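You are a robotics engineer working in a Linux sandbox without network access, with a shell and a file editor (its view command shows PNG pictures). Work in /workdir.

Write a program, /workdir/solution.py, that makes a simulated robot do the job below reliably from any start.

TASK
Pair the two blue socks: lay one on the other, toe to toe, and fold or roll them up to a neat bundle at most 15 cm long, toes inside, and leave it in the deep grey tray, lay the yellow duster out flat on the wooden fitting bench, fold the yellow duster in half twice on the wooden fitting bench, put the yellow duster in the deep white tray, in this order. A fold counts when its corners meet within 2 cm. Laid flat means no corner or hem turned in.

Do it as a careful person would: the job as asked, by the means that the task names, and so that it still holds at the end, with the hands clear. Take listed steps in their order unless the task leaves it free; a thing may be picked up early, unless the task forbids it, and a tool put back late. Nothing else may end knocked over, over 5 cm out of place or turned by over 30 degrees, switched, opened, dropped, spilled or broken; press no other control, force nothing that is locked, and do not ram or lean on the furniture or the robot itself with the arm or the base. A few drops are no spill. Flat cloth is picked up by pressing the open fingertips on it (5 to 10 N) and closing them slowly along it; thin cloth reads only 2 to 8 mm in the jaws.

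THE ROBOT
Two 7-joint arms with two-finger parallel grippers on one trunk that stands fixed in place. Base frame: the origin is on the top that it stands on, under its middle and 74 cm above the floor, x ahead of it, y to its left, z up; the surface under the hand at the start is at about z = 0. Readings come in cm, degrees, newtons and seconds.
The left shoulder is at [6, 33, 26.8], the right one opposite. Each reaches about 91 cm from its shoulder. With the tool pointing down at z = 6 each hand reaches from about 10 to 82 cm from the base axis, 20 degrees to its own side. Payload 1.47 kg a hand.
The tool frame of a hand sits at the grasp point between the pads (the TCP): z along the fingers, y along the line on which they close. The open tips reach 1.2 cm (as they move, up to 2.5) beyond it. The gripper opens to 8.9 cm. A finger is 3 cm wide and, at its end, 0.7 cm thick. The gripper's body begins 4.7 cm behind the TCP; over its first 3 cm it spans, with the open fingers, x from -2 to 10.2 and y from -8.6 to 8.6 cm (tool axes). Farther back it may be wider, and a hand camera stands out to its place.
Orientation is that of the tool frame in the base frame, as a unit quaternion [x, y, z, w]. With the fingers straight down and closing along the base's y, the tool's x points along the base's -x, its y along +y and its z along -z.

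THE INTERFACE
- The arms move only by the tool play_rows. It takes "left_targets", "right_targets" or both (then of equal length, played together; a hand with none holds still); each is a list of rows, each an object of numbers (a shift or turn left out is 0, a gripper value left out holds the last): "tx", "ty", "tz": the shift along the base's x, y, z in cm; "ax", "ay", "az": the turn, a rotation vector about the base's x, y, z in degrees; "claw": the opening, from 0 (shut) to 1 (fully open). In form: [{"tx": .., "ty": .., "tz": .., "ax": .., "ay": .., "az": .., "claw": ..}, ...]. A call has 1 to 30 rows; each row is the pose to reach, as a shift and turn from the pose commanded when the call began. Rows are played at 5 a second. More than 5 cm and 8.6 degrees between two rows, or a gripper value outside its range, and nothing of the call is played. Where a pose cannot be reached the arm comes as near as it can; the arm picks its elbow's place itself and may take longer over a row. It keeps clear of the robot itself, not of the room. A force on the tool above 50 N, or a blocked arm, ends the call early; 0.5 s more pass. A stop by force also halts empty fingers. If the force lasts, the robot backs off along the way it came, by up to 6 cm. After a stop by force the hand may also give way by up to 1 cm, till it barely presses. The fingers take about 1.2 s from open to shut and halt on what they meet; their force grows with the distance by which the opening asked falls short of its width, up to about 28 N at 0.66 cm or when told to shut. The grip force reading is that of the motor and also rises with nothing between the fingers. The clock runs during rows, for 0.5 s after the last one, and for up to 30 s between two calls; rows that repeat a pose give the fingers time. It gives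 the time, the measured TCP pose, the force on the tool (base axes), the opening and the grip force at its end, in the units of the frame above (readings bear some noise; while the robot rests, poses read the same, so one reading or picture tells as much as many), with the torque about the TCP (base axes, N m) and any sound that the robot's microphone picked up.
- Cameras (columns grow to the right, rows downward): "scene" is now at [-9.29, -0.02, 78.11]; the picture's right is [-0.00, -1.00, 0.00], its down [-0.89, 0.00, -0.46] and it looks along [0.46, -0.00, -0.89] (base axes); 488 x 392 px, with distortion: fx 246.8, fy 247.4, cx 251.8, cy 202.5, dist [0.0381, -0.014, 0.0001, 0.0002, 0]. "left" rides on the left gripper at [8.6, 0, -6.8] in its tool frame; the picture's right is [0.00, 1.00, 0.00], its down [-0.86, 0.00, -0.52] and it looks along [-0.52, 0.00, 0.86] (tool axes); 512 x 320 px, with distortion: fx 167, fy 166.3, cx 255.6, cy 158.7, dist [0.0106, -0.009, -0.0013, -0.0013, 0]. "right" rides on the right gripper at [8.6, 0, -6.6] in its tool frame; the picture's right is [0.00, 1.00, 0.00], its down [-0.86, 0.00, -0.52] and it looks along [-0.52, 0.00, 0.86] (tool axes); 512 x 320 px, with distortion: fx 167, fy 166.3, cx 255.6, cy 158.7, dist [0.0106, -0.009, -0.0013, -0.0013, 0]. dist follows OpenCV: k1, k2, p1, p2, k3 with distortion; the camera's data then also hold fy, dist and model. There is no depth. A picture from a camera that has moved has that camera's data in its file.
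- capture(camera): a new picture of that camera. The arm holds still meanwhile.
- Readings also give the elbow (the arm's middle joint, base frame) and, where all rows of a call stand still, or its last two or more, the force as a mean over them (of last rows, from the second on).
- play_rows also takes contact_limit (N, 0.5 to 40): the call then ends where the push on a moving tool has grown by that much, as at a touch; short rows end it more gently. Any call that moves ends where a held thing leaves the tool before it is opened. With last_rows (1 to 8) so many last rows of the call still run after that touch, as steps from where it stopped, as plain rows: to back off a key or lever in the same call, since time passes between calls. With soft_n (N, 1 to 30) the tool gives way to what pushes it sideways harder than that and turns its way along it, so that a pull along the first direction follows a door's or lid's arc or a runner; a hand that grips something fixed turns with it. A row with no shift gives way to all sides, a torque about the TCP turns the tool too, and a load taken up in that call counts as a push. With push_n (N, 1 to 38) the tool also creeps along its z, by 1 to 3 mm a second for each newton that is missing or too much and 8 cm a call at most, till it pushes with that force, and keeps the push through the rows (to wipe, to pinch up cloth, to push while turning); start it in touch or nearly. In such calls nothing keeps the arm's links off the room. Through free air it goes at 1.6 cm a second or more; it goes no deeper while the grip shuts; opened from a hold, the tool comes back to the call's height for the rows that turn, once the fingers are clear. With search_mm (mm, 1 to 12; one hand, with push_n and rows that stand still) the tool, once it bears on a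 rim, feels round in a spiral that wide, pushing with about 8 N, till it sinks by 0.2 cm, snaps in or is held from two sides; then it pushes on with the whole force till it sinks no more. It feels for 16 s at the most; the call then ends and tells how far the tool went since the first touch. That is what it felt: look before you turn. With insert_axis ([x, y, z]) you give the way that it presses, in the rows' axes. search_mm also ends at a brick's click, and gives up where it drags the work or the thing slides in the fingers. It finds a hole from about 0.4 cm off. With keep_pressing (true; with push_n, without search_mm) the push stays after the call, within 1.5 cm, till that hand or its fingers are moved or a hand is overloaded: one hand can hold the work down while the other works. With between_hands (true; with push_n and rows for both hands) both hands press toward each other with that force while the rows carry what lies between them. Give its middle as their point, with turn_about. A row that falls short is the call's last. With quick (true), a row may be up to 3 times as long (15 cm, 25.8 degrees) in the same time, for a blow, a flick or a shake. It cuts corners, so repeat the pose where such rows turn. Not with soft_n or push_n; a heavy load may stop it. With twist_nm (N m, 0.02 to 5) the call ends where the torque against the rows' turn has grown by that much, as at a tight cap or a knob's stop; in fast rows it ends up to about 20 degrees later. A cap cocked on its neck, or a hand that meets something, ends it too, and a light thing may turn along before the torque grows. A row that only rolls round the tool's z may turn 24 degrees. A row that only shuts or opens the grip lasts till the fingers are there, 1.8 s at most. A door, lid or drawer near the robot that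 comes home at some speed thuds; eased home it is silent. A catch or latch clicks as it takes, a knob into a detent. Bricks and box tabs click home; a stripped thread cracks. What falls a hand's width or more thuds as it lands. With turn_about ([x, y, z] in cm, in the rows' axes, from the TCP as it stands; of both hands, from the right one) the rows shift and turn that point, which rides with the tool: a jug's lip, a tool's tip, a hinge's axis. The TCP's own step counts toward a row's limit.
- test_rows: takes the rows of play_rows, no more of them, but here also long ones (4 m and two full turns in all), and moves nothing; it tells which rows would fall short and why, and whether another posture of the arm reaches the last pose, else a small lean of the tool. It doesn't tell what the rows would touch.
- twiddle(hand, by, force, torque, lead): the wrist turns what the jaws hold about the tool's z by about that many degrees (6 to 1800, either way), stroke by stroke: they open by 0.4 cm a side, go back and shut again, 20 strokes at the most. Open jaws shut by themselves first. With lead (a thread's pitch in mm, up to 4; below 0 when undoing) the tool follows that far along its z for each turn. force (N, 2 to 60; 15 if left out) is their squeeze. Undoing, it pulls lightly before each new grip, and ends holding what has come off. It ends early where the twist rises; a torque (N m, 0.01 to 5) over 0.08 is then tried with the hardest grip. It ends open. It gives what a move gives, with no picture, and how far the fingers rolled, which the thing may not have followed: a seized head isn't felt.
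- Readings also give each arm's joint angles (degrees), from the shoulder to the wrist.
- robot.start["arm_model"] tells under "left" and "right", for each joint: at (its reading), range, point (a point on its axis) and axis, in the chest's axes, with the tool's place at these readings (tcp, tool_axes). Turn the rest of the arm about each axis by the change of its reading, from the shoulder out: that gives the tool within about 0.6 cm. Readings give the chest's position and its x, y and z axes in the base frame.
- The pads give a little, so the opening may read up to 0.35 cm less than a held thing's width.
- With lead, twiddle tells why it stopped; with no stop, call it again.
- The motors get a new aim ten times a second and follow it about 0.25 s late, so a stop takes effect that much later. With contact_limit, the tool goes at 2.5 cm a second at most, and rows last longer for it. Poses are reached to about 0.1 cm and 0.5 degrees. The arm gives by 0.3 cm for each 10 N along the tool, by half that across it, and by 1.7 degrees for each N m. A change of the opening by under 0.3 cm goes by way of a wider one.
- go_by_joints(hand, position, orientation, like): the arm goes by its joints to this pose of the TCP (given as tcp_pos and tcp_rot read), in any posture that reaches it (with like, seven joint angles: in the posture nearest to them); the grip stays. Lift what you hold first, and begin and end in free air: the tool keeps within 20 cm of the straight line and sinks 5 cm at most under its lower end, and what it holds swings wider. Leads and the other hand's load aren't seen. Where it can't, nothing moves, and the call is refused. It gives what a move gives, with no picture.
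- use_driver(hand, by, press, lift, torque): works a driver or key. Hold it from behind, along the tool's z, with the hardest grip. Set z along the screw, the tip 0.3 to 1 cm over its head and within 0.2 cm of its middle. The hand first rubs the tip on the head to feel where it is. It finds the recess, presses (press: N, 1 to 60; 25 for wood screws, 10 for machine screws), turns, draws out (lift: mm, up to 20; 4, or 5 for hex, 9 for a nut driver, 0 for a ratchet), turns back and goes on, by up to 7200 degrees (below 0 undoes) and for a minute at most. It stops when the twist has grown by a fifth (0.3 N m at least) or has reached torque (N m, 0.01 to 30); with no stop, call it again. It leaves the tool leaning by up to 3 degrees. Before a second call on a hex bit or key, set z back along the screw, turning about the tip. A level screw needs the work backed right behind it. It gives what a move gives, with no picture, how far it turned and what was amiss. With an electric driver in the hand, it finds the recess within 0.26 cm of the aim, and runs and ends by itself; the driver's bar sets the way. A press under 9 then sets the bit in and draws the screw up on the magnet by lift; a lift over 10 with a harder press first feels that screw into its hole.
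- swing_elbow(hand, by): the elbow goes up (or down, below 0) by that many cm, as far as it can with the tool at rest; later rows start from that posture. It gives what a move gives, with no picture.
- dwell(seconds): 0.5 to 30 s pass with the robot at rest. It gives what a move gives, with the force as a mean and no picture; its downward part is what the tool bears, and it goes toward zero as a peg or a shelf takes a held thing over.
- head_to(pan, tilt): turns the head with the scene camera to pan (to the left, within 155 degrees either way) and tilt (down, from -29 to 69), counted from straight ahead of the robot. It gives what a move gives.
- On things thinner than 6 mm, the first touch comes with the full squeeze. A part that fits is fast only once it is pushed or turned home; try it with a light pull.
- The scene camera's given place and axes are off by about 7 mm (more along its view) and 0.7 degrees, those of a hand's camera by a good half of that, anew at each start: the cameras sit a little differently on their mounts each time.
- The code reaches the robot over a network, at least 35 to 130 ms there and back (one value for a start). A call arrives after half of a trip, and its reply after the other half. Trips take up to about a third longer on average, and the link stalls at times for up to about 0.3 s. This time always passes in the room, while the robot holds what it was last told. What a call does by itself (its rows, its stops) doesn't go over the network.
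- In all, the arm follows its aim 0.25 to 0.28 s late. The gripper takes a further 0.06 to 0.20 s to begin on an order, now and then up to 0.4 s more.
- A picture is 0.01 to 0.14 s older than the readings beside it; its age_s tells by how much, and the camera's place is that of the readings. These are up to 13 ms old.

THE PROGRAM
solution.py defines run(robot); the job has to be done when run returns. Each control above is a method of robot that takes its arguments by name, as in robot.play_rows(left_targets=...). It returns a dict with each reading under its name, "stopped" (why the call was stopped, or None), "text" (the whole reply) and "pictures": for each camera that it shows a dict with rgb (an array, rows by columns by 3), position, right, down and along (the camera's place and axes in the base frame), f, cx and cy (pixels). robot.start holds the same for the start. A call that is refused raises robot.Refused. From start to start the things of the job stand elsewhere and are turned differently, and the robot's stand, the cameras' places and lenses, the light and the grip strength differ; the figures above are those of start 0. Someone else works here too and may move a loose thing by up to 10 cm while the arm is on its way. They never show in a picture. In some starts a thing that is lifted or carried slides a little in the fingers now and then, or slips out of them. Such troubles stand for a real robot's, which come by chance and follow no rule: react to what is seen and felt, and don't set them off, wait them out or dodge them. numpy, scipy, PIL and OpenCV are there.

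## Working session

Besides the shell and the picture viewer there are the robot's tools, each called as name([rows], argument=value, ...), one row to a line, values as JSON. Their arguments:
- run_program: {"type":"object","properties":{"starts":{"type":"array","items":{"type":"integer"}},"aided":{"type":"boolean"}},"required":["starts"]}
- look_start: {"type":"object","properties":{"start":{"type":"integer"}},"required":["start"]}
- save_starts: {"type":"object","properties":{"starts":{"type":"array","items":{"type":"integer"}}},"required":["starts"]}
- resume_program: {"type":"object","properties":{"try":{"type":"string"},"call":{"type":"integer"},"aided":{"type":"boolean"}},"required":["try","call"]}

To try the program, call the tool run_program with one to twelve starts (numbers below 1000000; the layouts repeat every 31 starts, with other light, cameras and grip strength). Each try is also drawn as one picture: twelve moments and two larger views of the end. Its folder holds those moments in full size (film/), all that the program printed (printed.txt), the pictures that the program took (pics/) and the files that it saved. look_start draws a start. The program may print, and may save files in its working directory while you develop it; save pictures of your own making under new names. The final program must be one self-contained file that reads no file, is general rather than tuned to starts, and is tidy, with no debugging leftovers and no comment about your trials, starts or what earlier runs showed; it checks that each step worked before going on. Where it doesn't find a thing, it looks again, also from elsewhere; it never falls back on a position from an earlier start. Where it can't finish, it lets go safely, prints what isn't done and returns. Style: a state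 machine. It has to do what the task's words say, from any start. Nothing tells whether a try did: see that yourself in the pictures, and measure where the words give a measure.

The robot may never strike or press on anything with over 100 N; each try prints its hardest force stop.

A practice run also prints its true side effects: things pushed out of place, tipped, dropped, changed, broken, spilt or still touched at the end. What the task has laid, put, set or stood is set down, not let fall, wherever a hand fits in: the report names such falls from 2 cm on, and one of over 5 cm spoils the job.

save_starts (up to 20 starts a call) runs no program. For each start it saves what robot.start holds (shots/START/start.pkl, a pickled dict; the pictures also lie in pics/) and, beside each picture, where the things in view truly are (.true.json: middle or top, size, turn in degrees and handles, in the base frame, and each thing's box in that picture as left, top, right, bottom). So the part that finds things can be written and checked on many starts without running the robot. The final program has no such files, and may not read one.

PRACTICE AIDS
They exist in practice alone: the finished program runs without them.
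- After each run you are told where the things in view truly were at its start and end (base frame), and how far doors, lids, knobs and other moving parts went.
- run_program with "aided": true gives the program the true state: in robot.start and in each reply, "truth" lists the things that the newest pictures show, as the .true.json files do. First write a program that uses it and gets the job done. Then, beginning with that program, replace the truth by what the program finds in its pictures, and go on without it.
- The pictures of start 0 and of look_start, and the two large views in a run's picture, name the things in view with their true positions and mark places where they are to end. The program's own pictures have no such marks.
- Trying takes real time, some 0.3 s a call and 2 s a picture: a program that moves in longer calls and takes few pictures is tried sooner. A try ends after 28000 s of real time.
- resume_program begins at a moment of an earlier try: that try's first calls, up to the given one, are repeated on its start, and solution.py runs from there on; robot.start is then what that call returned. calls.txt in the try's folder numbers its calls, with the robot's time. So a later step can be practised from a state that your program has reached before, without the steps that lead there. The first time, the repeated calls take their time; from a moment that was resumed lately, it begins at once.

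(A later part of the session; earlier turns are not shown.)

```bash
cd /workdir; cat src/d_plans.py
```

```text
# --------------------------------------------------------------------------------------------
# Plans for the duster
# --------------------------------------------------------------------------------------------

SIDE = 30.0                 # room to allow for the laid-out duster
RUN_UP = 5.0                # how far its hem is dragged when it is laid
HANG = 30.0                 # height at which it is held up
CORNER_JAWS = 4.0           # opening for a pinch at a corner
OVERHANG = 0.5              # how far outside a hem the outer finger starts
SIDE_IN = 1.2               # how far from the hem beside it a corner is pinched
SKEW = 1.15                 # by which the first fold is laid askew, since the outer layer needs more length in the second
SPRING_BACK = 0.7           # by which the first fold falls short when its crease runs along the duster's longer side
SWERVE = np.array([-0.3, 0.5])      # aim of the second fold, onward and toward the hems, when its crease does
GATHER_JAWS, GATHER_PRESS = 8.8, 0.6        # for the ridge by which the folded duster is carried
GATHER_OFF = 1.0            # how far from its middle toward its loose corners that is pinched
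SCOOP_ROOM = 5.2            # how far a hem has to be from a tray to be taken
RIM_ROOM = 0.5              # how far the gripper is to stay from a tray's walls


@dataclass
class Flap:
    """How layers of cloth are taken by their edge and let go again."""
    bite: float             # from the edge to the finger that presses on them
    top: float              # the most that they may stand over the bench
    press: float            # how far they are pressed down
    thickness: float        # in the shut jaws
    short: float = 0.0      # how far short of the edge's place the jaws stop
    height: float = 2.0     # of the fingertips when they let go
    lean: float = 0.0       # of the fingers then, back toward the crease
    jaws: float = 4.0       # the opening that lets go
    sink: float = 0.3       # by which the finger outside them is lower than the place where they were felt

    @property
    def opening(self):
        return self.bite + OVERHANG

    def grip(self, hand, edge, inward, side):
        return unwound(hand, Pose(edge + inward * (self.bite - OVERHANG) / 2, 0.0, heading(inward) + side))


FLAT = Flap(bite=4.5, top=1.0, press=0.3, thickness=0.6, short=4.25, height=1.8, jaws=4.5)
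HALVED = Flap(bite=6.5, top=1.5, press=0.45, thickness=1.1, short=6.6, height=2.4)
TOES = Flap(bite=4.0, top=1.8, press=0.3, thickness=0.6, short=4.0, height=2.0, lean=30.0)
HEELS = Flap(bite=5.5, top=3.0, press=0.35, thickness=1.0, short=3.5, height=3.0, lean=20.0, sink=0.35)
BUNDLE = Flap(bite=8.0, top=4.0, press=0.5, thickness=1.8, height=2.2, sink=0.5)


def corner_grip(corner, toward, turn_side):
    """The pinch at a corner that closes across the hem which leads most nearly toward a heading."""
    hem = max((turned(corner.inward, a) for a in (-45, 45)), key=lambda leg: leg @ toward)
    close = np.sqrt(2) * corner.inward - hem
    return Pose(corner.xy + close * (CORNER_JAWS / 2 - OVERHANG) + hem * SIDE_IN, 0.0, heading(hem * turn_side))


def path_score(room, hand, grip, path):
    """How well one arm can pinch and then follow a path: zero at best."""
    return 3 * min(room.margin(hand, grip, alone=True) - 1.0, 0.0) + room.ease_of({hand: grip}, {hand: path})


def upright_margin(room, hand, xy, axis):
    """The margin for pinching at points with the camera one way or the other along an axis."""
    return np.max([room.margin(hand, unwound(hand, Pose(xy, 0.0, heading(axis * side)))) for side in (-1, 1)], axis=0)


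def carry_margin(room, hand, xy, z, axis):
    """The same for carrying, where the hand may lean at a small cost."""
    leans = [room.leaning(hand, unwound(hand, Pose(xy, z, heading(axis * side)))) for side in (-1, 1)]
    return np.max([np.minimum(margin, 1.0) - norm(lean) / 60 for lean, margin in leans], axis=0)


def pair_score(room, stages):
    """How well both arms can take the poses of a two-handed move. The first poses are pinches."""
    scores = []
    for number, poses in enumerate(stages):
        if number == 0:
            scores += [3 * np.minimum(room.margin(hand, pose), 1.0) - 3 for hand, pose in poses.items()]
        else:
            leans = {hand: room.leaning(hand, pose) for hand, pose in poses.items()}
            scores += [3 * np.minimum(margin, 0.0) - norm(lean) / 30 for lean, margin in leans.values()]
            poses = {hand: replace(pose, lean=leans[hand][0]) for hand, pose in poses.items()}
        scores.append(np.minimum(room.apart(poses) - 3.0, 0.0))
    return np.min(np.broadcast_arrays(*scores), axis=0)


class Sites:
    """Places where both hands can lay the duster out and fold it, with a score for each."""

    def __init__(self, room, keep=500):
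        x, y, angle = (v.ravel() for v in np.meshgrid(np.arange(10.0, 75.0, 2.0), np.arange(-45.0, 60.0, 2.0), np.arange(0.0, 360.0, 7.5)))
        centre, ahead = np.stack([x, y], -1), unit(angle)
        across = left_of(ahead) * np.sign(ahead[:, :1])
        use = (across[:, 1] > 0.45) & (room.free(centre) > SIDE / 2)
        centre, ahead, across = centre[use], ahead[use], across[use]
        rim = [(a, b) for a in np.linspace(-SIDE / 2 - RUN_UP / 2, SIDE / 2, 7) for b in np.linspace(-SIDE / 2, SIDE / 2, 7)]
        clear = np.min([room.free(centre + ahead * a + across * b) for a, b in rim], axis=0)
        use = clear > 1.0
        centre, ahead, across, clear = centre[use], ahead[use], across[use], clear[use]

        def both(margin, along, *z):
            return np.min([margin(room, hand, centre + ahead * along + across * SIGN[hand] * (SIDE / 2 - SIDE_IN), *z, across)
                           for hand in HANDS], axis=0)

        def scoop_room(end):
            first, second = ([room.off_trays(centre + (ahead * along + across * side) * SIDE / 2) for side in (-aside, aside)]
                             for along, aside in ((end, 0.9), (-end / 2, 1.0)))
            return np.minimum(np.min(first, axis=0), np.max(second, axis=0)) - SCOOP_ROOM

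        pinch = [both(upright_margin, end * (SIDE / 2 - 1.5)) for end in (1, -1)]
        reach = [both(carry_margin, end * (SIDE / 2 - 2.0), 1.0) for end in (1, -1)]
        lay = np.minimum(both(carry_margin, -SIDE / 2 - RUN_UP, HANG), reach[0])
        fold = np.maximum(np.min([pinch[0], reach[1], scoop_room(1)], axis=0), np.min([pinch[1], reach[0], scoop_room(-1)], axis=0))
        score = (3 * lay + 3 * np.minimum(fold, 1.0) + np.clip(pinch, -3.0, 2.5).sum(axis=0) / 2
                 + 0.7 * np.minimum(clear, 6.0) + 2 * across[:, 1])
        best = np.concatenate([np.nonzero(way)[0][np.argsort(-score[way])[:keep // 2]] for way in (ahead[:, 0] > 0, ahead[:, 0] <= 0)])
        self.centre, self.ahead, self.across = centre[best], ahead[best], across[best]
        self.score = score[best] - score.max(initial=-np.inf)


@dataclass
class Spread:
    """How to take the duster by two corners and lay it out."""
    grips: dict
    turns: dict
    centre: np.ndarray
    ahead: np.ndarray
    across: np.ndarray
    height: float = HANG    # at which it is carried there

    def held(self, along, z, gap):
        return {hand: Pose(self.centre + self.ahead * along + self.across * SIGN[hand] * gap / 2, z, self.turns[hand]) for hand in HANDS}

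    def hanging(self, gap):
        return self.held(-SIDE / 2 - RUN_UP, HANG, gap)

    def carry(self, grips):
        """The paths from the pinches to where the duster hangs."""
        hem = grips["left"].xy - grips["right"].xy
        gap, swing = norm(hem) - 1.0, wrap(heading(self.across) - heading(hem))
        hang, paths = self.hanging(gap), {hand: [] for hand in HANDS}
        for share, z in ((0.0, 3.0), (0.4, min(self.height, HANG - 5.0)), (0.7, self.height), (1.0, self.height), (1.0, HANG)):
            poses = {hand: grips[hand].toward(hang[hand], share) for hand in HANDS}
            middle = (poses["left"].xy + poses["right"].xy) / 2
            for hand in HANDS:
                paths[hand].append(Pose(middle + unit(heading(hem) + share * swing) * SIGN[hand] * gap / 2, z, poses[hand].turn))
        return paths

    def lay(self, gap):
        """The paths that trail the hanging duster onto the bench."""
        start, end = -SIDE / 2 - RUN_UP, SIDE / 2 - 1.5
        steps = ((start + 3.0, HANG - 4.5), (end - 17.0, 17.0), (end - 3.0, 3.5), (end, 0.9))
        return {hand: [self.held(along, z, gap)[hand] for along, z in steps] for hand in HANDS}

    def ease(self, room):
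        carry, lay, taut = self.carry(self.grips), self.lay(SIDE - 3.0), self.hanging(SIDE - 1.0)
        return room.ease_of(self.grips, {hand: [*carry[hand], taut[hand], *lay[hand]] for hand in HANDS}) - (HANG - self.height) / 10


def spreads(room, sites, corners):
    """The most promising ways to lay the duster out by the corner for each hand, each as its rough
    score, the part of it that does not depend on the arms' reach, and the plan."""
    hem = direction(corners["left"].xy - corners["right"].xy)
    swing = wrap(heading(sites.across) - heading(hem))
    body = np.sign(cross(hem, corners["left"].inward + corners["right"].inward))
    flipped = body * cross(sites.across, sites.ahead) > 0
    for sides in ((-1, -1), (1, -1), (1, 1), (-1, 1)):
        grips = {hand: unwound(hand, corner_grip(corners[hand], -SIGN[hand] * hem, side)) for hand, side in zip(HANDS, sides)}
        pinch = pair_score(room, [grips])
        if pinch < -4:
            continue
        turns = {hand: wrap(heading(sites.across), grips[hand].turn + swing, 180.0) for hand in HANDS}
        ways = Spread(grips, turns, sites.centre, sites.ahead, sites.across)
        hang = ways.hanging(norm(grips["left"].xy - grips["right"].xy) - 1.0)
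        halfway = {hand: replace(grips[hand].toward(hang[hand], 0.4), z=CLEAR) for hand in HANDS}
        merit = (pinch + sites.score + 10 * corners["left"].quality() * corners["right"].quality()
                 - 4.0 * flipped - np.abs(swing) / 90 - norm(hang["left"].xy - grips["left"].xy) / 60)
        score = merit + 2 * pair_score(room, [grips, halfway, hang, ways.held(SIDE / 2 - 1.5, 1.0, SIDE - 2 * SIDE_IN)])
        for i in np.argsort(-score)[:4]:
            yield score[i], merit[i], Spread(grips, {hand: turns[hand][i] for hand in HANDS}, sites.centre[i], sites.ahead[i], sites.across[i])


def plan_spread(room, sites, corners):
    """The best way to lay the duster out by two corners that seem to share a hem; None if there is none."""
    ways = []
    for left, right in permutations([corner for corner in corners if corner.quality() > 0.2], 2):
        hem = left.xy - right.xy
        skew = max(abs(wrap(heading(left.inward) - heading(-hem))), abs(wrap(heading(right.inward) - heading(hem))))
        same_side = cross(hem, left.inward) * cross(hem, right.inward) > 0
        if 19 < norm(hem) < 33 and direction(hem)[1] > 0.1 and same_side and skew < 100:
            ways += spreads(room, sites, {"left": left, "right": right})
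    plans = []
    for _, merit, plan in sorted(ways, key=lambda way: -way[0])[:8]:
        for height in (HANG, 22.0, 15.0):
            ease = replace(plan, height=height).ease(room)
            if ease > -3.5 and merit > -9.0:
                plans.append((merit + 2 * ease, replace(plan, height=height)))
                break
    return best(plans)[1] if plans else None


def fold_path(grip, goal, end_height, end_lean=0.0):
    """The arc along which a pinched hem is carried over to a goal."""
    way = goal - grip.xy
    return [Pose(grip.xy + way * share, max(rise * norm(way), end_height + lift), grip.turn,
                 grip.lean * (1 - share) - direction(way) * end_lean * share)
            for share, rise, lift in ((0.03, 0.0, 1.5), (0.25, 0.28, 0.0), (0.5, 0.38, 0.0), (0.75, 0.28, 0.0), (0.95, 0.0, 2.0), (1.0, 0.0, 0.0))]


@dataclass
class Halving:
    """How both hands carry a hem over, and which way the second fold is to go after that."""
    over: np.ndarray
    second: np.ndarray
    grips: dict
    goals: dict
    targets: dict           # the corners on which the hem is to land
    half: Box


def plan_halving(room, corners):
    """The best way to make the first fold, with its score."""
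    plans = []
    for i, order in product(range(4), (1, -1)):
        sources = dict(zip(HANDS, (corners[i].xy, corners[(i + 1) % 4].xy)[::order]))
        targets = dict(zip(HANDS, (corners[i - 1].xy, corners[(i + 2) % 4].xy)[::order]))
        hem, way = sources["left"] - sources["right"], sum(targets[hand] - sources[hand] for hand in HANDS) / 2
        over, inside = direction(way), {hand: -SIGN[hand] * direction(hem) * SIDE_IN for hand in HANDS}
        if direction(hem)[1] < 0.2:
            continue
        half = Box(sum(targets.values()) / 2 - way / 4, heading(hem), np.array([norm(hem), norm(way) / 2]))
        onward, second = best((plan_flap(room, HALVED, half.centre - along / 2, direction(along), half.centre + along / 2)[0], direction(along))
                              for along in (hem, -hem))
        short = FLAT.short - SPRING_BACK * (norm(hem) > norm(way))
        goals = {hand: targets[hand] + inside[hand] - over * short + second * SKEW for hand in HANDS}
        for sides in product((-90, 90), repeat=2):
            grips = {hand: FLAT.grip(hand, sources[hand] + inside[hand], over, side) for hand, side in zip(HANDS, sides)}
            paths = {hand: fold_path(grips[hand], goals[hand], FLAT.height) for hand in HANDS}
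            rims = min(room.off_rims(grip, FLAT.opening) for grip in grips.values())
            score = pair_score(room, [grips] + [{hand: paths[hand][k] for hand in HANDS} for k in (2, -1)])
            plans.append((score + onward + 10 * min(rims - RIM_ROOM, 0.0), Halving(over, second, grips, goals, targets, half)))
    return best(plans)


def plan_flap(room, flap, edge, inward, place):
    """The best way to carry an edge over to a place: its score, the hand, the grip and the goal."""
    plans, goal = [], place - direction(place - edge) * flap.short
    for hand, side in product(HANDS, (-90, 90)):
        grip = flap.grip(hand, edge, inward, side)
        rims = room.off_rims(replace(grip, lean=inward * 8.0), flap.opening)
        score = path_score(room, hand, grip, fold_path(grip, goal, flap.height, flap.lean)) + 10 * min(rims - RIM_ROOM, 0.0)
        plans.append((score - abs(grip.roll(hand)) / 300, hand, grip, goal))
    return best(plans)


def plan_drag(room, corner):
    """The best way to pull the duster along by a corner, so that it opens and comes to lie where
    both hands reach it: its score, the hand, the pinch and the pose at which the pull ends."""
    ends = Grid((40.0, 10.0), 48.0, 4.0).points.reshape(-1, 2)
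    ends = ends[(room.free(ends) > 5.0) & (norm(ends - corner.xy) > 20.0)]
    length, way = norm(ends - corner.xy), direction(ends - corner.xy)
    tails = ends - 24.0 * way
    leftward = way[:, 1:] > 0
    reach = np.minimum(upright_margin(room, "left", np.where(leftward, ends, tails), way),
                       upright_margin(room, "right", np.where(leftward, tails, ends), way))
    lying = np.min([room.free(ends - way * back) - width for back, width in ((0, 6), (8, 10), (16, 14), (24, 14))], axis=0)
    passing = np.min([room.off_obstacles(ends - way * length[:, None] * share) for share in np.linspace(0, 0.8, 9)], axis=0)
    score = (np.minimum(reach, 4.0) + 0.6 * np.minimum(lying, 0.0) + 0.3 * np.minimum(passing - 12.0, 0.0)
             - 1.5 * (way @ corner.inward) + 2 * np.abs(way[:, 1]) - np.abs(length - 38.0) / 12)
    plans = []
    for hand in HANDS:
        for leg, side in ((45, 1), (45, -1), (-45, 1), (-45, -1)):
            grip = unwound(hand, corner_grip(corner, turned(corner.inward, leg), side))
            end = Pose(ends, 1.0, grip.turn + wrap(heading(-way) - heading(corner.inward)))
            margins = [room.leaning(hand, replace(end, z=z), alone=True)[1] for z in (1.0, CLEAR)]
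            total = score + 8 * (min(room.margin(hand, grip, alone=True), room.off_rims(grip, CORNER_JAWS), 0.5) + np.minimum(np.min(margins, axis=0), 0.5))
            plans.append((total.max() - abs(grip.roll(hand)) / 300, hand, grip, end.at(total.argmax())))
    return best(plans)


# --------------------------------------------------------------------------------------------
# Plans for the socks and the trays
# --------------------------------------------------------------------------------------------

TOE_GRIP = (3.9, 2.7)       # back from the toe and toward the sole: the sock hangs straight from there
TOE_JAWS = 3.0
TOE_SHRINK = 0.6            # by which the pinch leaves a toe shorter
TOES_SHORT = 6.0            # how far short of the cuffs the toes are laid
TOES_ASIDE = 2.0            # and how far toward the heels' side


def hanging_path(grip, rise, place, lay):
    """Peels a sock off the bench along one heading, and lays it down along another with its held end at a place."""
    up = [(1, 4, 5), (9, 12, 15), (22, 25, 30), (32, 37, 45)]
    down = [(35, 37, 45), (35, 35.5, 45), (20, 21.5, 35), (7, 8.5, 25), (0, 1.2, 20)]
    return [Pose(start.xy + unit(way) * along, z, start.turn, unit(way) * lean)
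            for start, way, steps in ((grip, rise, up), (place, lay, down)) for along, z, lean in steps]


@dataclass
class Stack:
    """How one hand lays the upper sock on the lower."""
    hand: str
    grip: Pose
    upper: Sock
    lower: Sock

    def path(self, grip):
        upper, lower = self.upper, self.lower
        place = Pose(lower.on_foot(*TOE_GRIP) + lower.foot * TOE_SHRINK, 0.0, grip.turn + wrap(heading(lower.chord) - heading(upper.chord)))
        return hanging_path(grip, heading(upper.chord), place, heading(lower.chord))

    def cramped(self, room):
        """The socks whose toes lie too near a tray, each with the hand's lean there and the other sock."""
        ends = ((self.lower, 20.0, self.upper), (self.upper, 0.0, self.lower))
        return [(sock, lean, other) for sock, lean, other in ends if toe_room(room, sock, lean) < RIM_ROOM]


def plan_stack(room, socks):
    """The best way to lay one sock on the other."""
    plans = []
    for hand, side, (upper, lower) in product(HANDS, (-90, 90), (socks, socks[::-1])):
        plan = Stack(hand, unwound(hand, Pose(upper.on_foot(*TOE_GRIP), 0.0, heading(upper.chord) + side)), upper, lower)
        score = path_score(room, hand, plan.grip, plan.path(plan.grip)) + min(room.free(lower.shape.outline).min(), 6.0) / 2
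        plans.append((score - abs(plan.grip.roll(hand)) / 300, plan))
    return best(plans)[1]


def plan_lay_out(room, end, inward, sock):
    """The best way to take a sock by an end and lay it out where it lay before: the hand, the pinch and the path."""
    plans = []
    for hand, side in product(HANDS, (-90, 90)):
        grip = unwound(hand, Pose(end + inward * 2.5, 0.0, heading(inward) + side))
        place = Pose(sock.on_foot(*TOE_GRIP), 0.0, grip.turn + wrap(heading(sock.chord) - heading(inward)))
        path = hanging_path(grip, heading(inward), place, heading(sock.chord))
        plans.append((path_score(room, hand, grip, path) + 10 * min(room.off_rims(grip, TOE_JAWS), 0.0), hand, grip, path))
    return best(plans)[1:]


def toe_room(room, sock, lean, shift=np.zeros(2)):
    """How far the gripper is from the trays when it holds a sock's toe on the bench."""
    return room.off_rims(Pose(sock.on_foot(*TOE_GRIP) + shift, 0.0, heading(sock.chord) + 90, sock.chord * lean), TOE_JAWS)


def plan_draw(room, sock, lean, other):
    """The best way to draw a sock along by its cuff till its toe has room: the hand, the pinch and the shift."""
    shifts = (np.arange(2.0, 12.0)[:, None, None] * unit(heading(sock.chord) + np.arange(-30.0, 31.0, 5.0))).reshape(-1, 2)
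    outlines = sock.shape.outline[::5] + shifts[:, None]
    score = (5 * np.minimum(toe_room(room, sock, lean, shifts - 0.5 * direction(shifts)), RIM_ROOM + 0.2) - norm(shifts) / 5
             + np.minimum(room.free(outlines).min(axis=1), 0.5) - np.abs(cross(sock.chord, shifts)) / 3
             + 2 * np.minimum(other.shape.distance(outlines).min(axis=1), 0.8))
    plans = []
    for hand in HANDS:
        xy = sock.cuff - sock.leg * 2.5
        grip = room.within_reach(hand, Pose(xy, 0.0, heading(xy - SHOULDER[hand][:2])))
        total = score + 3 * np.minimum(room.leaning(hand, grip.shifted(shifts, 1.0), alone=True)[1], 0.0) + path_score(room, hand, grip, [grip])
        plans.append((total.max(), hand, grip, shifts[total.argmax()]))
    return best(plans)[1:]


def lay_path(place, inward, hanging):
    """Lowers what hangs from the jaws and draws it back, so that it comes to lie along inward from a place."""
    return [replace(place, xy=place.xy + inward * ahead, z=place.z + up)
            for ahead, up in ((hanging - 1.0, max(hanging + 2.0, 8.0)), (hanging - 1.5, hanging - 1.5), (0.4 * hanging, 0.55 * hanging), (0.0, 0.0))]


def plan_place(room, hand, tray, flap, size, side):
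    """The best way to lay something that is held by an edge square in a tray: its score, the pose
    at which it is let go, and the way that it lies from there. size is its length and width."""
    slack = np.maximum((TRAY_SIDE - size) / 2 - 2.0, 0.0)
    along, across, angle, tilt = (v.ravel() for v in np.meshgrid(*(np.linspace(-1, 1, 5) * most for most in slack),
                                                                 tray.angle + np.arange(4) * 90.0, np.arange(-20.0, 21.0, 5.0)))
    inward, turn = unit(angle), angle + side
    xy = tray.centre + inward * (along + flap.bite - (size[0] + flap.thickness) / 2)[:, None] + left_of(inward) * across[:, None]
    poses = unwound(hand, Pose(xy, flap.height, turn, unit(turn) * tilt[:, None]))
    margin = np.min([room.margin(hand, pose, alone=True) for pose in lay_path(poses, inward, size[0] - flap.bite)], axis=0)
    rims = room.off_rims(poses.shifted(-inward * (flap.jaws - flap.thickness) / 2), flap.jaws)
    score = (3 * np.minimum(margin - 0.5, 0.0) + 5 * np.minimum(rims - RIM_ROOM, 0.0) - np.abs(tilt) / 10 - np.hypot(along, across) / 3
             - np.abs(poses.roll(hand)) / 300)
    return score.max(), poses.at(score.argmax()), inward[score.argmax()]


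def plan_stow(room, flap, edge, inward, size, tray):
    """The best way to take something by an edge to a tray: its score, the hand, the grip and the camera's side."""
    plans = []
    for hand, side in product(HANDS, (-90, 90)):
        grip = flap.grip(hand, edge, inward, side)
        rims = room.off_rims(replace(grip, lean=inward * 12.0), flap.opening)
        score = (path_score(room, hand, grip, [grip.shifted(up=CLEAR)]) + 10 * min(rims - RIM_ROOM, 0.0)
                 + plan_place(room, hand, tray, flap, size, side)[0])
        plans.append((score - abs(grip.roll(hand)) / 300, hand, grip, side))
    return best(plans)


def plan_transfer(room, xy, ridge, tray):
    """The best way to pinch up a ridge along a square's diagonal and to set it down in line with a tray: the hand and its two poses."""
    side, angle, tilt = (v.ravel() for v in np.meshgrid((0.0, 180.0), tray.angle + 45.0 + np.arange(4) * 90.0, np.arange(-20.0, 21.0, 5.0)))
    plans = []
    for hand in HANDS:
        ends = [unwound(hand, Pose(spot, 1.0, way + side, unit(way + side) * tilt[:, None]))
                for spot, way in ((xy, heading(ridge)), (tray.centre + unit(angle) * GATHER_OFF, angle))]
        score = -np.abs(tilt) / 5
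        for poses in ends:
            margin = np.minimum(room.margin(hand, poses, alone=True), room.leaning(hand, poses.shifted(up=CLEAR), alone=True)[1])
            score += (3 * np.minimum(margin - 0.5, 0.0) + 5 * np.minimum(room.off_rims(poses, GATHER_JAWS) - RIM_ROOM, 0.0)
                      - np.abs(poses.roll(hand)) / 300)
        plans.append((score.max(), hand, *(poses.at(score.argmax()) for poses in ends)))
    return best(plans)[1:]


def plan_rest(room, hand, near, z):
    """The pose at a height over the clear place near a point on which a hand can best set cloth down."""
    xy = Grid(near, 60.0, 3.0).points.reshape(-1, 2)
    poses = Pose(xy, 1.0, heading(xy - SHOULDER[hand][:2]))
    margin = np.minimum(room.margin(hand, poses, alone=True), room.leaning(hand, replace(poses, z=z), alone=True)[1])
    return replace(poses.at(np.argmax(np.minimum(room.free(xy), 14.0) + 5 * np.minimum(margin, 0.5) - norm(xy - near) / 10)), z=z)
```

```bash
cd /workdir; head -c 29000 src/e_job.py
```

```text
# --------------------------------------------------------------------------------------------
# The job
# --------------------------------------------------------------------------------------------

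PANS = (-70.0, 70.0, 0.0)
COLOUR = {"socks": is_blue, "duster": is_yellow}
BUNDLE_LENGTH = 15.0
FLAT_AREA = 780.0           # the least that the duster covers when nothing of it is turned in
PEEL_INSET, PEEL_PRESS, PEEL_HEIGHT = 2.8, 0.25, 24.0
FRESH_STARTS = 3            # how often a badly folded duster is opened again
ATTEMPTS = {"survey": 3, "draw_sock": 5, "lay_out_sock": 4, "stack_socks": 4, "fold_toes": 3, "fold_heels": 3, "stow_socks": 4,
            "drag_duster": 14, "spread_duster": 12, "fold_in_half": 6, "fold_in_quarter": 6, "stow_duster": 6, "peel_duster": 10}
SETBACKS = 15
STEPS = ("pairing the socks", "folding the socks to a bundle", "leaving the bundle in the grey tray", "laying the duster out flat",
         "folding the duster in half", "folding it in half again", "putting it in the white tray")


class Job:
    """The state machine. Each state returns the next one. The states that act are followed by an
    inspection, which judges from a new picture how far the work has really come."""

    def __init__(self, robot):
        self.arms = Arms(robot)
        self.room = None
        self.inspection = self.survey
        self.done = 0           # how many of the steps have been seen to be done
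        self.flaws = []         # what was left short of what is asked
        self.places = {}        # the box round each cloth where it is expected
        self.shapes = []        # the patches of the cloth that was looked at last
        self.sock_area = self.sock_length = None
        self.stack = None
        self.leg = None         # direction from the socks' heels to their cuffs
        self.sites = self.spread = None
        self.corners = []       # of the duster, to take it by
        self.halving = None
        self.least_score = -3.0     # of a plan for its folds; below that it is laid out elsewhere
        self.folds = []         # the direction in which each of its folds went
        self.areas = []         # that it covered after each attempt to open it
        self.fresh_starts = 0

    # Finding things ---------------------------------------------------------------------------

    def patches(self, view, name, around, half=45.0):
        return [shape for shape in cloth_in(view, COLOUR[name], around, half=half) if self.room.bench.distance(shape.centre) < 3.0]

    def find(self, name):
        """The patches of a cloth, all of it in view of a hand's camera."""
        place = self.places[name]
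        for _ in range(4):
            shapes = self.patches(self.arms.look(replace(place, size=place.size + 5.0)), name, place.centre)
            if not shapes:
                place = self.search(name)
                continue
            outline = np.vstack([shape.outline for shape in shapes])
            place = self.places[name] = Box.around(outline)
            if all(shape.whole for shape in shapes):
                return shapes
            cut = np.vstack([shape.outline[shape.unseen] for shape in shapes])
            place = Box.around(np.vstack([outline, cut + 8.0 * direction(cut - place.centre)]))
        raise Setback(f"no clear view of the {name}")

    def search(self, name, views=()):
        """Roughly where a cloth is: from the head's pictures, else from a hand that goes over the bench."""
        bench = self.room.bench
        if not views:
            self.arms.travel({})
            views = [self.arms.scene(pan) for pan in PANS]
        tiles = (self.arms.look(Box(bench.centre + unit(bench.angle) * along, bench.angle, np.array([30.0, 50.0])))
                 for along in (45.0, -45.0, 15.0, -15.0))
        for group in chain([views], ([tile] for tile in tiles)):
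            outlines = [shape.outline for view in group for shape in self.patches(view, name, bench.centre, 80.0)]
            if outlines:
                return Box.around(np.vstack(outlines))
        raise Setback(f"the {name} cannot be found")

    def find_trays(self, views=()):
        """Looks at the places where the bench has not been seen bare until both trays are found."""
        found, grid = [], Grid(self.room.bench.centre, 80.0, 1.0)
        unseen = Room(self.room.bench).free(grid.points) > 0
        reachable = np.max([self.room.margin(hand, Pose(grid.points, 1.0, heading(grid.points - SHOULDER[hand][:2]),
                                                        direction(grid.points - SHOULDER[hand][:2]) * lean))
                            for hand in HANDS for lean in (-25.0, 0.0, 25.0)], axis=0) > 0
        for _ in range(10):
            for view in views:
                surfaces = Surfaces(view, grid, 0.0)
                unseen &= ~ndimage.binary_opening(surfaces.wood | surfaces.cloth)
            spot = grid.points.reshape(-1, 2)[(ndimage.distance_transform_edt(unseen) * np.where(reachable, 1.0, 0.3)).argmax()]
            views = [self.arms.look(Box(spot, 0.0, np.full(2, TRAY_SIDE)))]
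            unseen &= norm(grid.points - spot) > 3.0
            for whiteness, tray in trays_in(views[0], self.room.bench, spot):
                if norm(tray.centre - spot) < 16.0 and all(norm(tray.centre - known.centre) > 12.0 for _, known in found):
                    found.append((whiteness, tray))
                    unseen &= tray.distance(grid.points) > 1.0
            if len(found) >= 2:
                found.sort(key=lambda entry: entry[0])
                self.room.trays = {"grey": found[0][1], "white": found[-1][1]}
                return
        raise Setback("the trays cannot be found")

    def find_tray(self, name):
        """Looks at a tray again, which someone may have moved."""
        for _ in range(3):
            old = self.room.trays[name]
            view = self.arms.look(replace(old, size=old.size + 4.0))
            trays = [tray for whiteness, tray in trays_in(view, self.room.bench, old.centre)
                     if norm(tray.centre - old.centre) < 14.0 and whiteness * (1 if name == "white" else -1) > -1.0]
            if not trays:
                self.find_trays()
                continue
            tray = self.room.trays[name] = min(trays, key=lambda tray: norm(tray.centre - old.centre))
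            if norm(tray.centre - old.centre) < 3.0:
                return tray
        raise Setback(f"no clear view of the {name} tray")

    def in_tray(self, name):
        return self.find_tray(name).distance(self.shapes[0].outline).max() < 0.8

    # Handling ---------------------------------------------------------------------------------

    def sight(self, name, shape, poses, spots, opening):
        """Brings the hands over poses; returns by how much a close look corrects a spot of the outline for each."""
        self.arms.travel(poses, {hand: opening for hand in poses})
        shifts = {hand: shift_since(shape, self.arms.picture(hand), COLOUR[name], spots[hand]) for hand in poses}
        if any(shift is None for shift in shifts.values()):
            raise Setback(f"the {name} moved")
        return shifts

    def reach_for(self, name, shape, grips, opening):
        """Brings the hands over their grips; returns the grips as corrected by a close look."""
        shifts = self.sight(name, shape, grips, {hand: grip.xy for hand, grip in grips.items()}, opening)
        return {hand: grip.shifted(shifts[hand]) for hand, grip in grips.items()}

    def take(self, name, shape, grips, opening, top=1.0, press=PRESS):
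        grips = self.reach_for(name, shape, grips, opening)
        self.arms.pinch(grips, top, press)
        return grips

    def take_edge(self, name, flap, hand, grip, inward):
        self.arms.scoop(self.reach_for(name, self.shapes[0], {hand: grip}, flap.opening), inward, flap)

    def trail(self, hand, path):
        """Takes a pinched sock along a hanging path and lets it go."""
        for part, step in ((path[:4], 3.5), (path[4:5], 2.0), (path[5:], 2.5)):
            self.arms.glide({hand: part}, step)
            self.arms.check_hold([hand])
        self.arms.let_go([hand], TOE_JAWS)

    def fold_over(self, name, flap, inward, hand, grip, goal):
        """Carries the layers at an edge over to a goal."""
        self.take_edge(name, flap, hand, grip, inward)
        self.arms.glide({hand: fold_path(self.arms.pose(hand), goal, flap.height, flap.lean)}, 2.0)
        self.arms.check_hold([hand])
        self.release(hand, flap, inward)

    def release(self, hand, flap, inward):
        self.arms.open_from(hand, inward if flap.lean > 10 else -inward, flap.jaws)
        pose = self.arms.pose(hand)
        back = -pose.axes()[2] * 4.0
        self.arms.glide({hand: [pose.shifted(back[:2], back[2]), replace(pose.shifted(back[:2], 9.0), lean=np.zeros(2))]}, 2.0)

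    def stow(self, name, flap, inward, tray_name):
        """Takes a folded cloth by an edge and lays it in a tray; returns the angle by which it was turned."""
        size, tray = self.shapes[0].extent(inward), self.room.trays[tray_name]
        hanging = size[0] - flap.bite
        _, hand, grip, side = plan_stow(self.room, flap, self.shapes[0].end(-inward), inward, size, tray)
        self.take_edge(name, flap, hand, grip, inward)
        upright = replace(self.arms.pose(hand), lean=np.zeros(2))
        self.arms.glide({hand: [upright.shifted(inward * 0.2 * up, up) for up in (2.0, max(hanging + 3.0, CLEAR))]}, 1.5)
        for _ in range(3):
            _, place, lying = plan_place(self.room, hand, tray, flap, size, side)
            path = lay_path(place, lying, hanging)
            self.arms.travel({hand: replace(path[0], z=hanging + TRAY_HEIGHT + 4.0)})
            self.arms.check_hold([hand])
            if not tray_gone(self.arms.picture(hand), tray):
                self.places[name] = tray
                self.arms.glide({hand: path}, 1.2)
                self.arms.open_from(hand, lying, flap.jaws)
                self.arms.glide({hand: [self.arms.pose(hand).shifted(up=up) for up in (4.0, 10.0)]}, 2.0)
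                return heading(lying) - heading(inward)
            tray = self.find_tray(tray_name)
        raise Setback(f"the {tray_name} tray is not where it was seen")

    def put_down(self):
        """Sets whatever the hands hold down on the bench, and lets go."""
        shut = [hand for hand in HANDS if self.arms.holds(hand)]
        holding = [hand for hand in shut if self.arms.width(hand) > EMPTY]
        with suppress(Setback):
            if len(holding) == 1 and self.arms.pose(holding[0]).z > CLEAR:
                pose = self.arms.pose(holding[0])
                self.arms.travel({holding[0]: plan_rest(self.room, holding[0], pose.xy, pose.z)})
        with suppress(Setback):
            if holding:
                self.arms.feel({hand: self.room.within_reach(hand, replace(self.arms.pose(hand), z=1.5)) for hand in holding}, 0.5, 4.0)
        with suppress(Setback):
            if shut:
                self.arms.let_go(shut, 4.5)

    # States: the survey and the socks ---------------------------------------------------------

    def survey(self):
        views = [self.arms.scene(pan) for pan in PANS]
        bench = bench_in(views)
        if bench is None:
            raise Setback("the bench cannot be found")
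        self.room = self.arms.room = Room(bench)
        for view in views:
            view.balance(bench)
        self.arms.travel({})
        self.places = {name: self.search(name, views) for name in COLOUR}
        self.find_trays(views)
        return self.inspect_socks

    def inspect_socks(self):
        self.inspection = self.inspect_socks
        self.shapes = self.find("socks")
        singles = (self.shapes if len(self.shapes) > 1 else self.shapes[0].cut_at_notches())[:2]
        area, length = sum(shape.area for shape in self.shapes), self.shapes[0].box.size[0]
        if self.stack is None:
            self.sock_area, self.sock_length = area / 2, max(single.box.size[0] for single in singles)
        if len(self.shapes) > 1 or area > 1.25 * self.sock_area or length > self.sock_length + 3.0:
            self.done = 0
            if len(singles) < 2 or any(single.area < 0.8 * self.sock_area or single.box.size[0] < 0.85 * self.sock_length for single in singles):
                return self.lay_out_sock
            self.stack = plan_stack(self.room, [Sock(single) for single in singles])
            return self.draw_sock if self.stack.cramped(self.room) else self.stack_socks
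        self.done = 1
        if length > 0.8 * self.sock_length:
            return self.fold_toes
        stowed = length < TRAY_SIDE and self.in_tray("grey")
        if length > BUNDLE_LENGTH + 2.0 and not stowed:
            return self.fold_heels
        self.done = 2
        if not stowed:
            return self.stow_socks
        if length > BUNDLE_LENGTH + 0.5:
            self.flaws.append(f"the socks' bundle is {length:.0f} cm long")
        self.done = 3
        return self.inspect_duster

    def draw_sock(self):
        """Draws a sock's toe away from a tray, so that the hand fits in."""
        sock, lean, other = self.stack.cramped(self.room)[0]
        hand, grip, shift = plan_draw(self.room, sock, lean, other)
        grip = self.take("socks", sock.shape, {hand: grip}, TOE_JAWS)[hand]
        self.arms.glide({hand: [grip.shifted(up=1.5), grip.shifted(shift, 1.5), grip.shifted(shift, 0.8)]}, 1.2)
        self.arms.let_go([hand], TOE_JAWS + 1.0)
        return self.inspect_socks

    def lay_out_sock(self):
        """Takes a sock that lies crumpled or askew by its farthest end, and lays it out beside the other again."""
        if self.stack is None:
            raise Setback("the two socks cannot be told apart")
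        distance = self.stack.lower.shape.distance
        shape = max(self.shapes, key=lambda shape: distance(shape.outline).max())
        end = shape.outline[distance(shape.outline).argmax()]
        inward = direction(shape.points[norm(shape.points - end) < 7.0].mean(axis=0) - end)
        hand, grip, path = plan_lay_out(self.room, end, inward, self.stack.upper)
        self.take("socks", shape, {hand: grip}, TOE_JAWS, 2.5)
        self.places["socks"] = Box.around(np.vstack([self.stack.upper.shape.outline, self.stack.lower.shape.outline]))
        self.trail(hand, path)
        return self.inspect_socks

    def stack_socks(self):
        plan = self.stack
        grip = self.take("socks", plan.upper.shape, {plan.hand: plan.grip}, TOE_JAWS)[plan.hand]
        self.leg = plan.lower.leg
        self.trail(plan.hand, plan.path(grip))
        self.places["socks"] = plan.lower.shape.box
        return self.inspect_socks

    def fold_toes(self):
        pair = Sock(self.shapes[0], self.leg)
        self.leg = pair.leg
        place = pair.cuff - pair.leg * TOES_SHORT + left_of(pair.leg) * pair.heel_side * TOES_ASIDE
        inward = direction(place - pair.toe)
        self.fold_over("socks", TOES, inward, *plan_flap(self.room, TOES, pair.toe, inward, place)[1:])
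        self.places["socks"] = Box((pair.bend + pair.cuff) / 2, heading(pair.leg), np.array([24.0, 12.0]))
        return self.inspect_socks

    def fold_heels(self):
        shape = self.shapes[0]
        leg = self.leg = unit(wrap(shape.box.angle, heading(self.leg), 180.0))
        self.fold_over("socks", HEELS, leg, *plan_flap(self.room, HEELS, shape.end(-leg), leg, shape.end(leg))[1:])
        return self.inspect_socks

    def stow_socks(self):
        self.leg = turned(self.leg, self.stow("socks", BUNDLE, self.leg, "grey"))
        return self.inspect_socks

    # States: the duster -----------------------------------------------------------------------

    def inspect_duster(self):
        self.inspection = self.inspect_duster
        self.shapes = self.find("duster")
        shape = self.shapes[0]
        self.corners = square_corners(shape)
        if self.corners and shape.area > FLAT_AREA and shape.box.size[1] > 0.9 * shape.box.size[0]:
            self.done, self.folds, self.areas = 4, [], []
            score, self.halving = plan_halving(self.room, self.corners)
            if score > self.least_score:
                return self.fold_in_half
            self.least_score -= 3.0
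        stowed = shape.area < TRAY_SIDE ** 2 and self.in_tray("white") if len(self.folds) == 2 else False
        if len(self.folds) == 2 and self.fold_counts(shape, 1):
            self.folds.pop()
        if self.folds and (self.fold_counts(shape, len(self.folds)) or self.accept(shape)):
            self.done = 4 + len(self.folds) + stowed
            return None if stowed else self.stow_duster if len(self.folds) == 2 else self.fold_in_quarter
        self.done = 3
        self.corners = shape.corners()
        self.areas.append(shape.area)
        stuck = len(self.areas) > 2 and max(self.areas[-2:]) < 1.08 * self.areas[-3]
        if self.folds or stuck or self.room.trays["white"].distance(shape.centre) < 0:
            return self.peel_duster
        self.sites = self.sites or Sites(self.room)
        self.spread = plan_spread(self.room, self.sites, self.corners)
        return self.spread_duster if self.spread else self.drag_duster

    def fold_counts(self, shape, folds):
        """Whether the duster's outline is that of so many good folds."""
        over = unit(wrap(shape.box.angle, heading(self.folds[0]), 90.0))
        expected = self.halving.half.size[::-1] / [1, folds] + [0.5, 0.7 * folds]
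        return np.abs(shape.extent(over) - expected).max() < 1.3 and shape.area > 0.88 * shape.box.size.prod()

    def accept(self, shape):
        """When no fresh start is left, a fold that is out is noted and kept."""
        if self.fresh_starts < FRESH_STARTS or shape.area > 2.6 * self.halving.half.size.prod() / 2 ** len(self.folds):
            return False
        self.flaws.append("the duster's corners may be more than 2 cm apart")
        return True

    def peel_duster(self):
        """Opens a doubled duster: lifts its top layer alone, from a little inside a corner."""
        shape = self.shapes[0]
        corners = [corner for corner in self.corners if all((corner.xy - shape.centre) @ over > 0 for over in self.folds)] or self.corners
        self.fresh_starts += bool(self.folds)
        self.folds, self.areas = [], []
        self.pull([replace(corner, xy=corner.xy + corner.inward * PEEL_INSET) for corner in corners], 4.0, PEEL_PRESS, PEEL_HEIGHT)
        return self.inspect_duster

    def drag_duster(self):
        """Pulls the duster along by a corner, which opens it and shows its other corners."""
        self.pull(self.corners, 2.0, PRESS, 6.0)
        return self.inspect_duster

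    def pull(self, corners, top, press, height):
        plans = [(plan_drag(self.room, corner), corner) for corner in corners]
        _, hand, grip, end = best((score + 8 * corner.quality() - 8 * (corner.quality() < 0.02), *plan) for (score, *plan), corner in plans)
        grip = self.take("duster", self.shapes[0], {hand: grip}, CORNER_JAWS, top, press)[hand]
        length, way = norm(end.xy - grip.xy), direction(end.xy - grip.xy)
        self.places["duster"] = Box(end.xy - 14.0 * way, heading(way), np.array([34.0, 26.0]))
        pull = [replace(end, xy=grip.xy + way * along, z=height) for along in (10.0, max(length - 0.8 * height, 11.0))]
        self.arms.glide({hand: [grip.shifted(up=height / 2), *pull, end]}, 3.5)
        self.arms.let_go([hand], CORNER_JAWS + 0.5)

    def spread_duster(self):
        """Holds the duster up by two corners, draws its hem taut and trails it onto the bench."""
        plan = self.spread
        grips = self.take("duster", self.shapes[0], plan.grips, CORNER_JAWS, 1.5)
        self.places["duster"] = Box(plan.centre, heading(plan.ahead), np.full(2, SIDE))
        self.arms.glide(plan.carry(grips), 3.5)
        self.arms.check_hold(HANDS)
        self.arms.feel({hand: self.room.within_reach(hand, pose) for hand, pose in plan.hanging(SIDE + 4.0).items()}, 0.2, 2.5)
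        gap = norm(self.arms.pose("left").xy - self.arms.pose("right").xy) - 0.4
        self.arms.glide({hand: [pose] for hand, pose in plan.hanging(gap).items()}, 2.5)
        self.arms.glide(plan.lay(gap), 2.5)
        self.arms.let_go(HANDS, CORNER_JAWS + 0.5)
        return self.inspect_duster

    def fold_in_half(self):
        shape, plan = self.shapes[0], self.halving
        above = {hand: replace(grip, xy=plan.goals[hand] + plan.over * 2.0) for hand, grip in plan.grips.items()}
        shifts = self.sight("duster", shape, above, plan.targets, FLAT.opening)
        self.arms.scoop(self.reach_for("duster", shape, plan.grips, FLAT.opening), plan.over, FLAT)
        self.folds, self.places["duster"] = [plan.over], plan.half
        paths = {hand: fold_path(self.arms.pose(hand), plan.goals[hand] + shifts[hand], FLAT.height) for hand in HANDS}
        slack = {hand: -0.3 * SIGN[hand] * unit(plan.half.angle) for hand in HANDS}
        self.arms.glide({hand: [pose.shifted(slack[hand]) for pose in path[:-1]] + path[-1:] for hand, path in paths.items()}, 2.5)
        self.arms.let_go(HANDS, FLAT.jaws)
        return self.inspect_duster

    def fold_in_quarter(self):
        shape, (hem, depth) = self.shapes[0], self.halving.half.size
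        over = unit(wrap(shape.box.angle, heading(self.halving.second), 180.0))
        hems = unit(wrap(shape.box.angle, heading(self.folds[0]), 90.0))
        edge, place = shape.end(-over) - hems, shape.end(over) - hems
        _, hand, grip, goal = plan_flap(self.room, HALVED, edge, over, place + SWERVE @ [over, hems] * (2 * depth > hem))
        shift = self.sight("duster", shape, {hand: replace(grip, xy=place - 3.0 * over)}, {hand: place}, HALVED.opening)[hand]
        self.folds = [hems, over]
        self.fold_over("duster", HALVED, over, hand, grip, goal + over * (shift @ over))
        self.places["duster"] = Box(shape.centre + 7.0 * over, shape.box.angle, np.full(2, SIDE / 2))
        return self.inspect_duster

    def stow_duster(self):
        """Gathers a ridge along the diagonal to the loose corners, carries the duster by that, and draws it flat again in the tray."""
        shape, tray = self.shapes[0], self.room.trays["white"]
        ridge = unit(wrap(shape.box.angle + 45.0, heading(sum(self.folds)), 90.0))
        hand, grip, place = plan_transfer(self.room, shape.box.centre + ridge * GATHER_OFF, ridge, tray)
        self.take("duster", shape, {hand: grip}, GATHER_JAWS, 3.0, GATHER_PRESS)
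        pinch = self.arms.pose(hand)
        self.arms.glide({hand: [pinch.shifted(up=up) for up in (2.0, CLEAR + 2.0)]}, 1.5)
        for _ in range(3):
            self.arms.travel({hand: replace(place, z=CLEAR + 2.0)})
            self.arms.check_hold([hand])
            if not tray_gone(self.arms.picture(hand), tray):
                self.places["duster"] = tray
                self.folds = [turned(over, place.turn - grip.turn) for over in self.folds]
                self.arms.glide({hand: [replace(place, z=TRAY_HEIGHT + 2.0)]}, 2.0)
                self.arms.feel({hand: replace(place, z=pinch.z + TRAY_FLOOR)}, 0.4, 12.0)
                self.arms.set_jaws({hand: self.arms.pose(hand)}, GATHER_JAWS)
                self.arms.glide({hand: [replace(place, z=z) for z in (4.0, CLEAR)]}, 2.0)
                return self.inspect_duster
            old, tray = tray, self.find_tray("white")
            place = replace(place.shifted(tray.centre - old.centre), turn=place.turn + wrap(tray.angle - old.angle, 0.0, 90.0))
        raise Setback("the white tray is not where it was seen")
```

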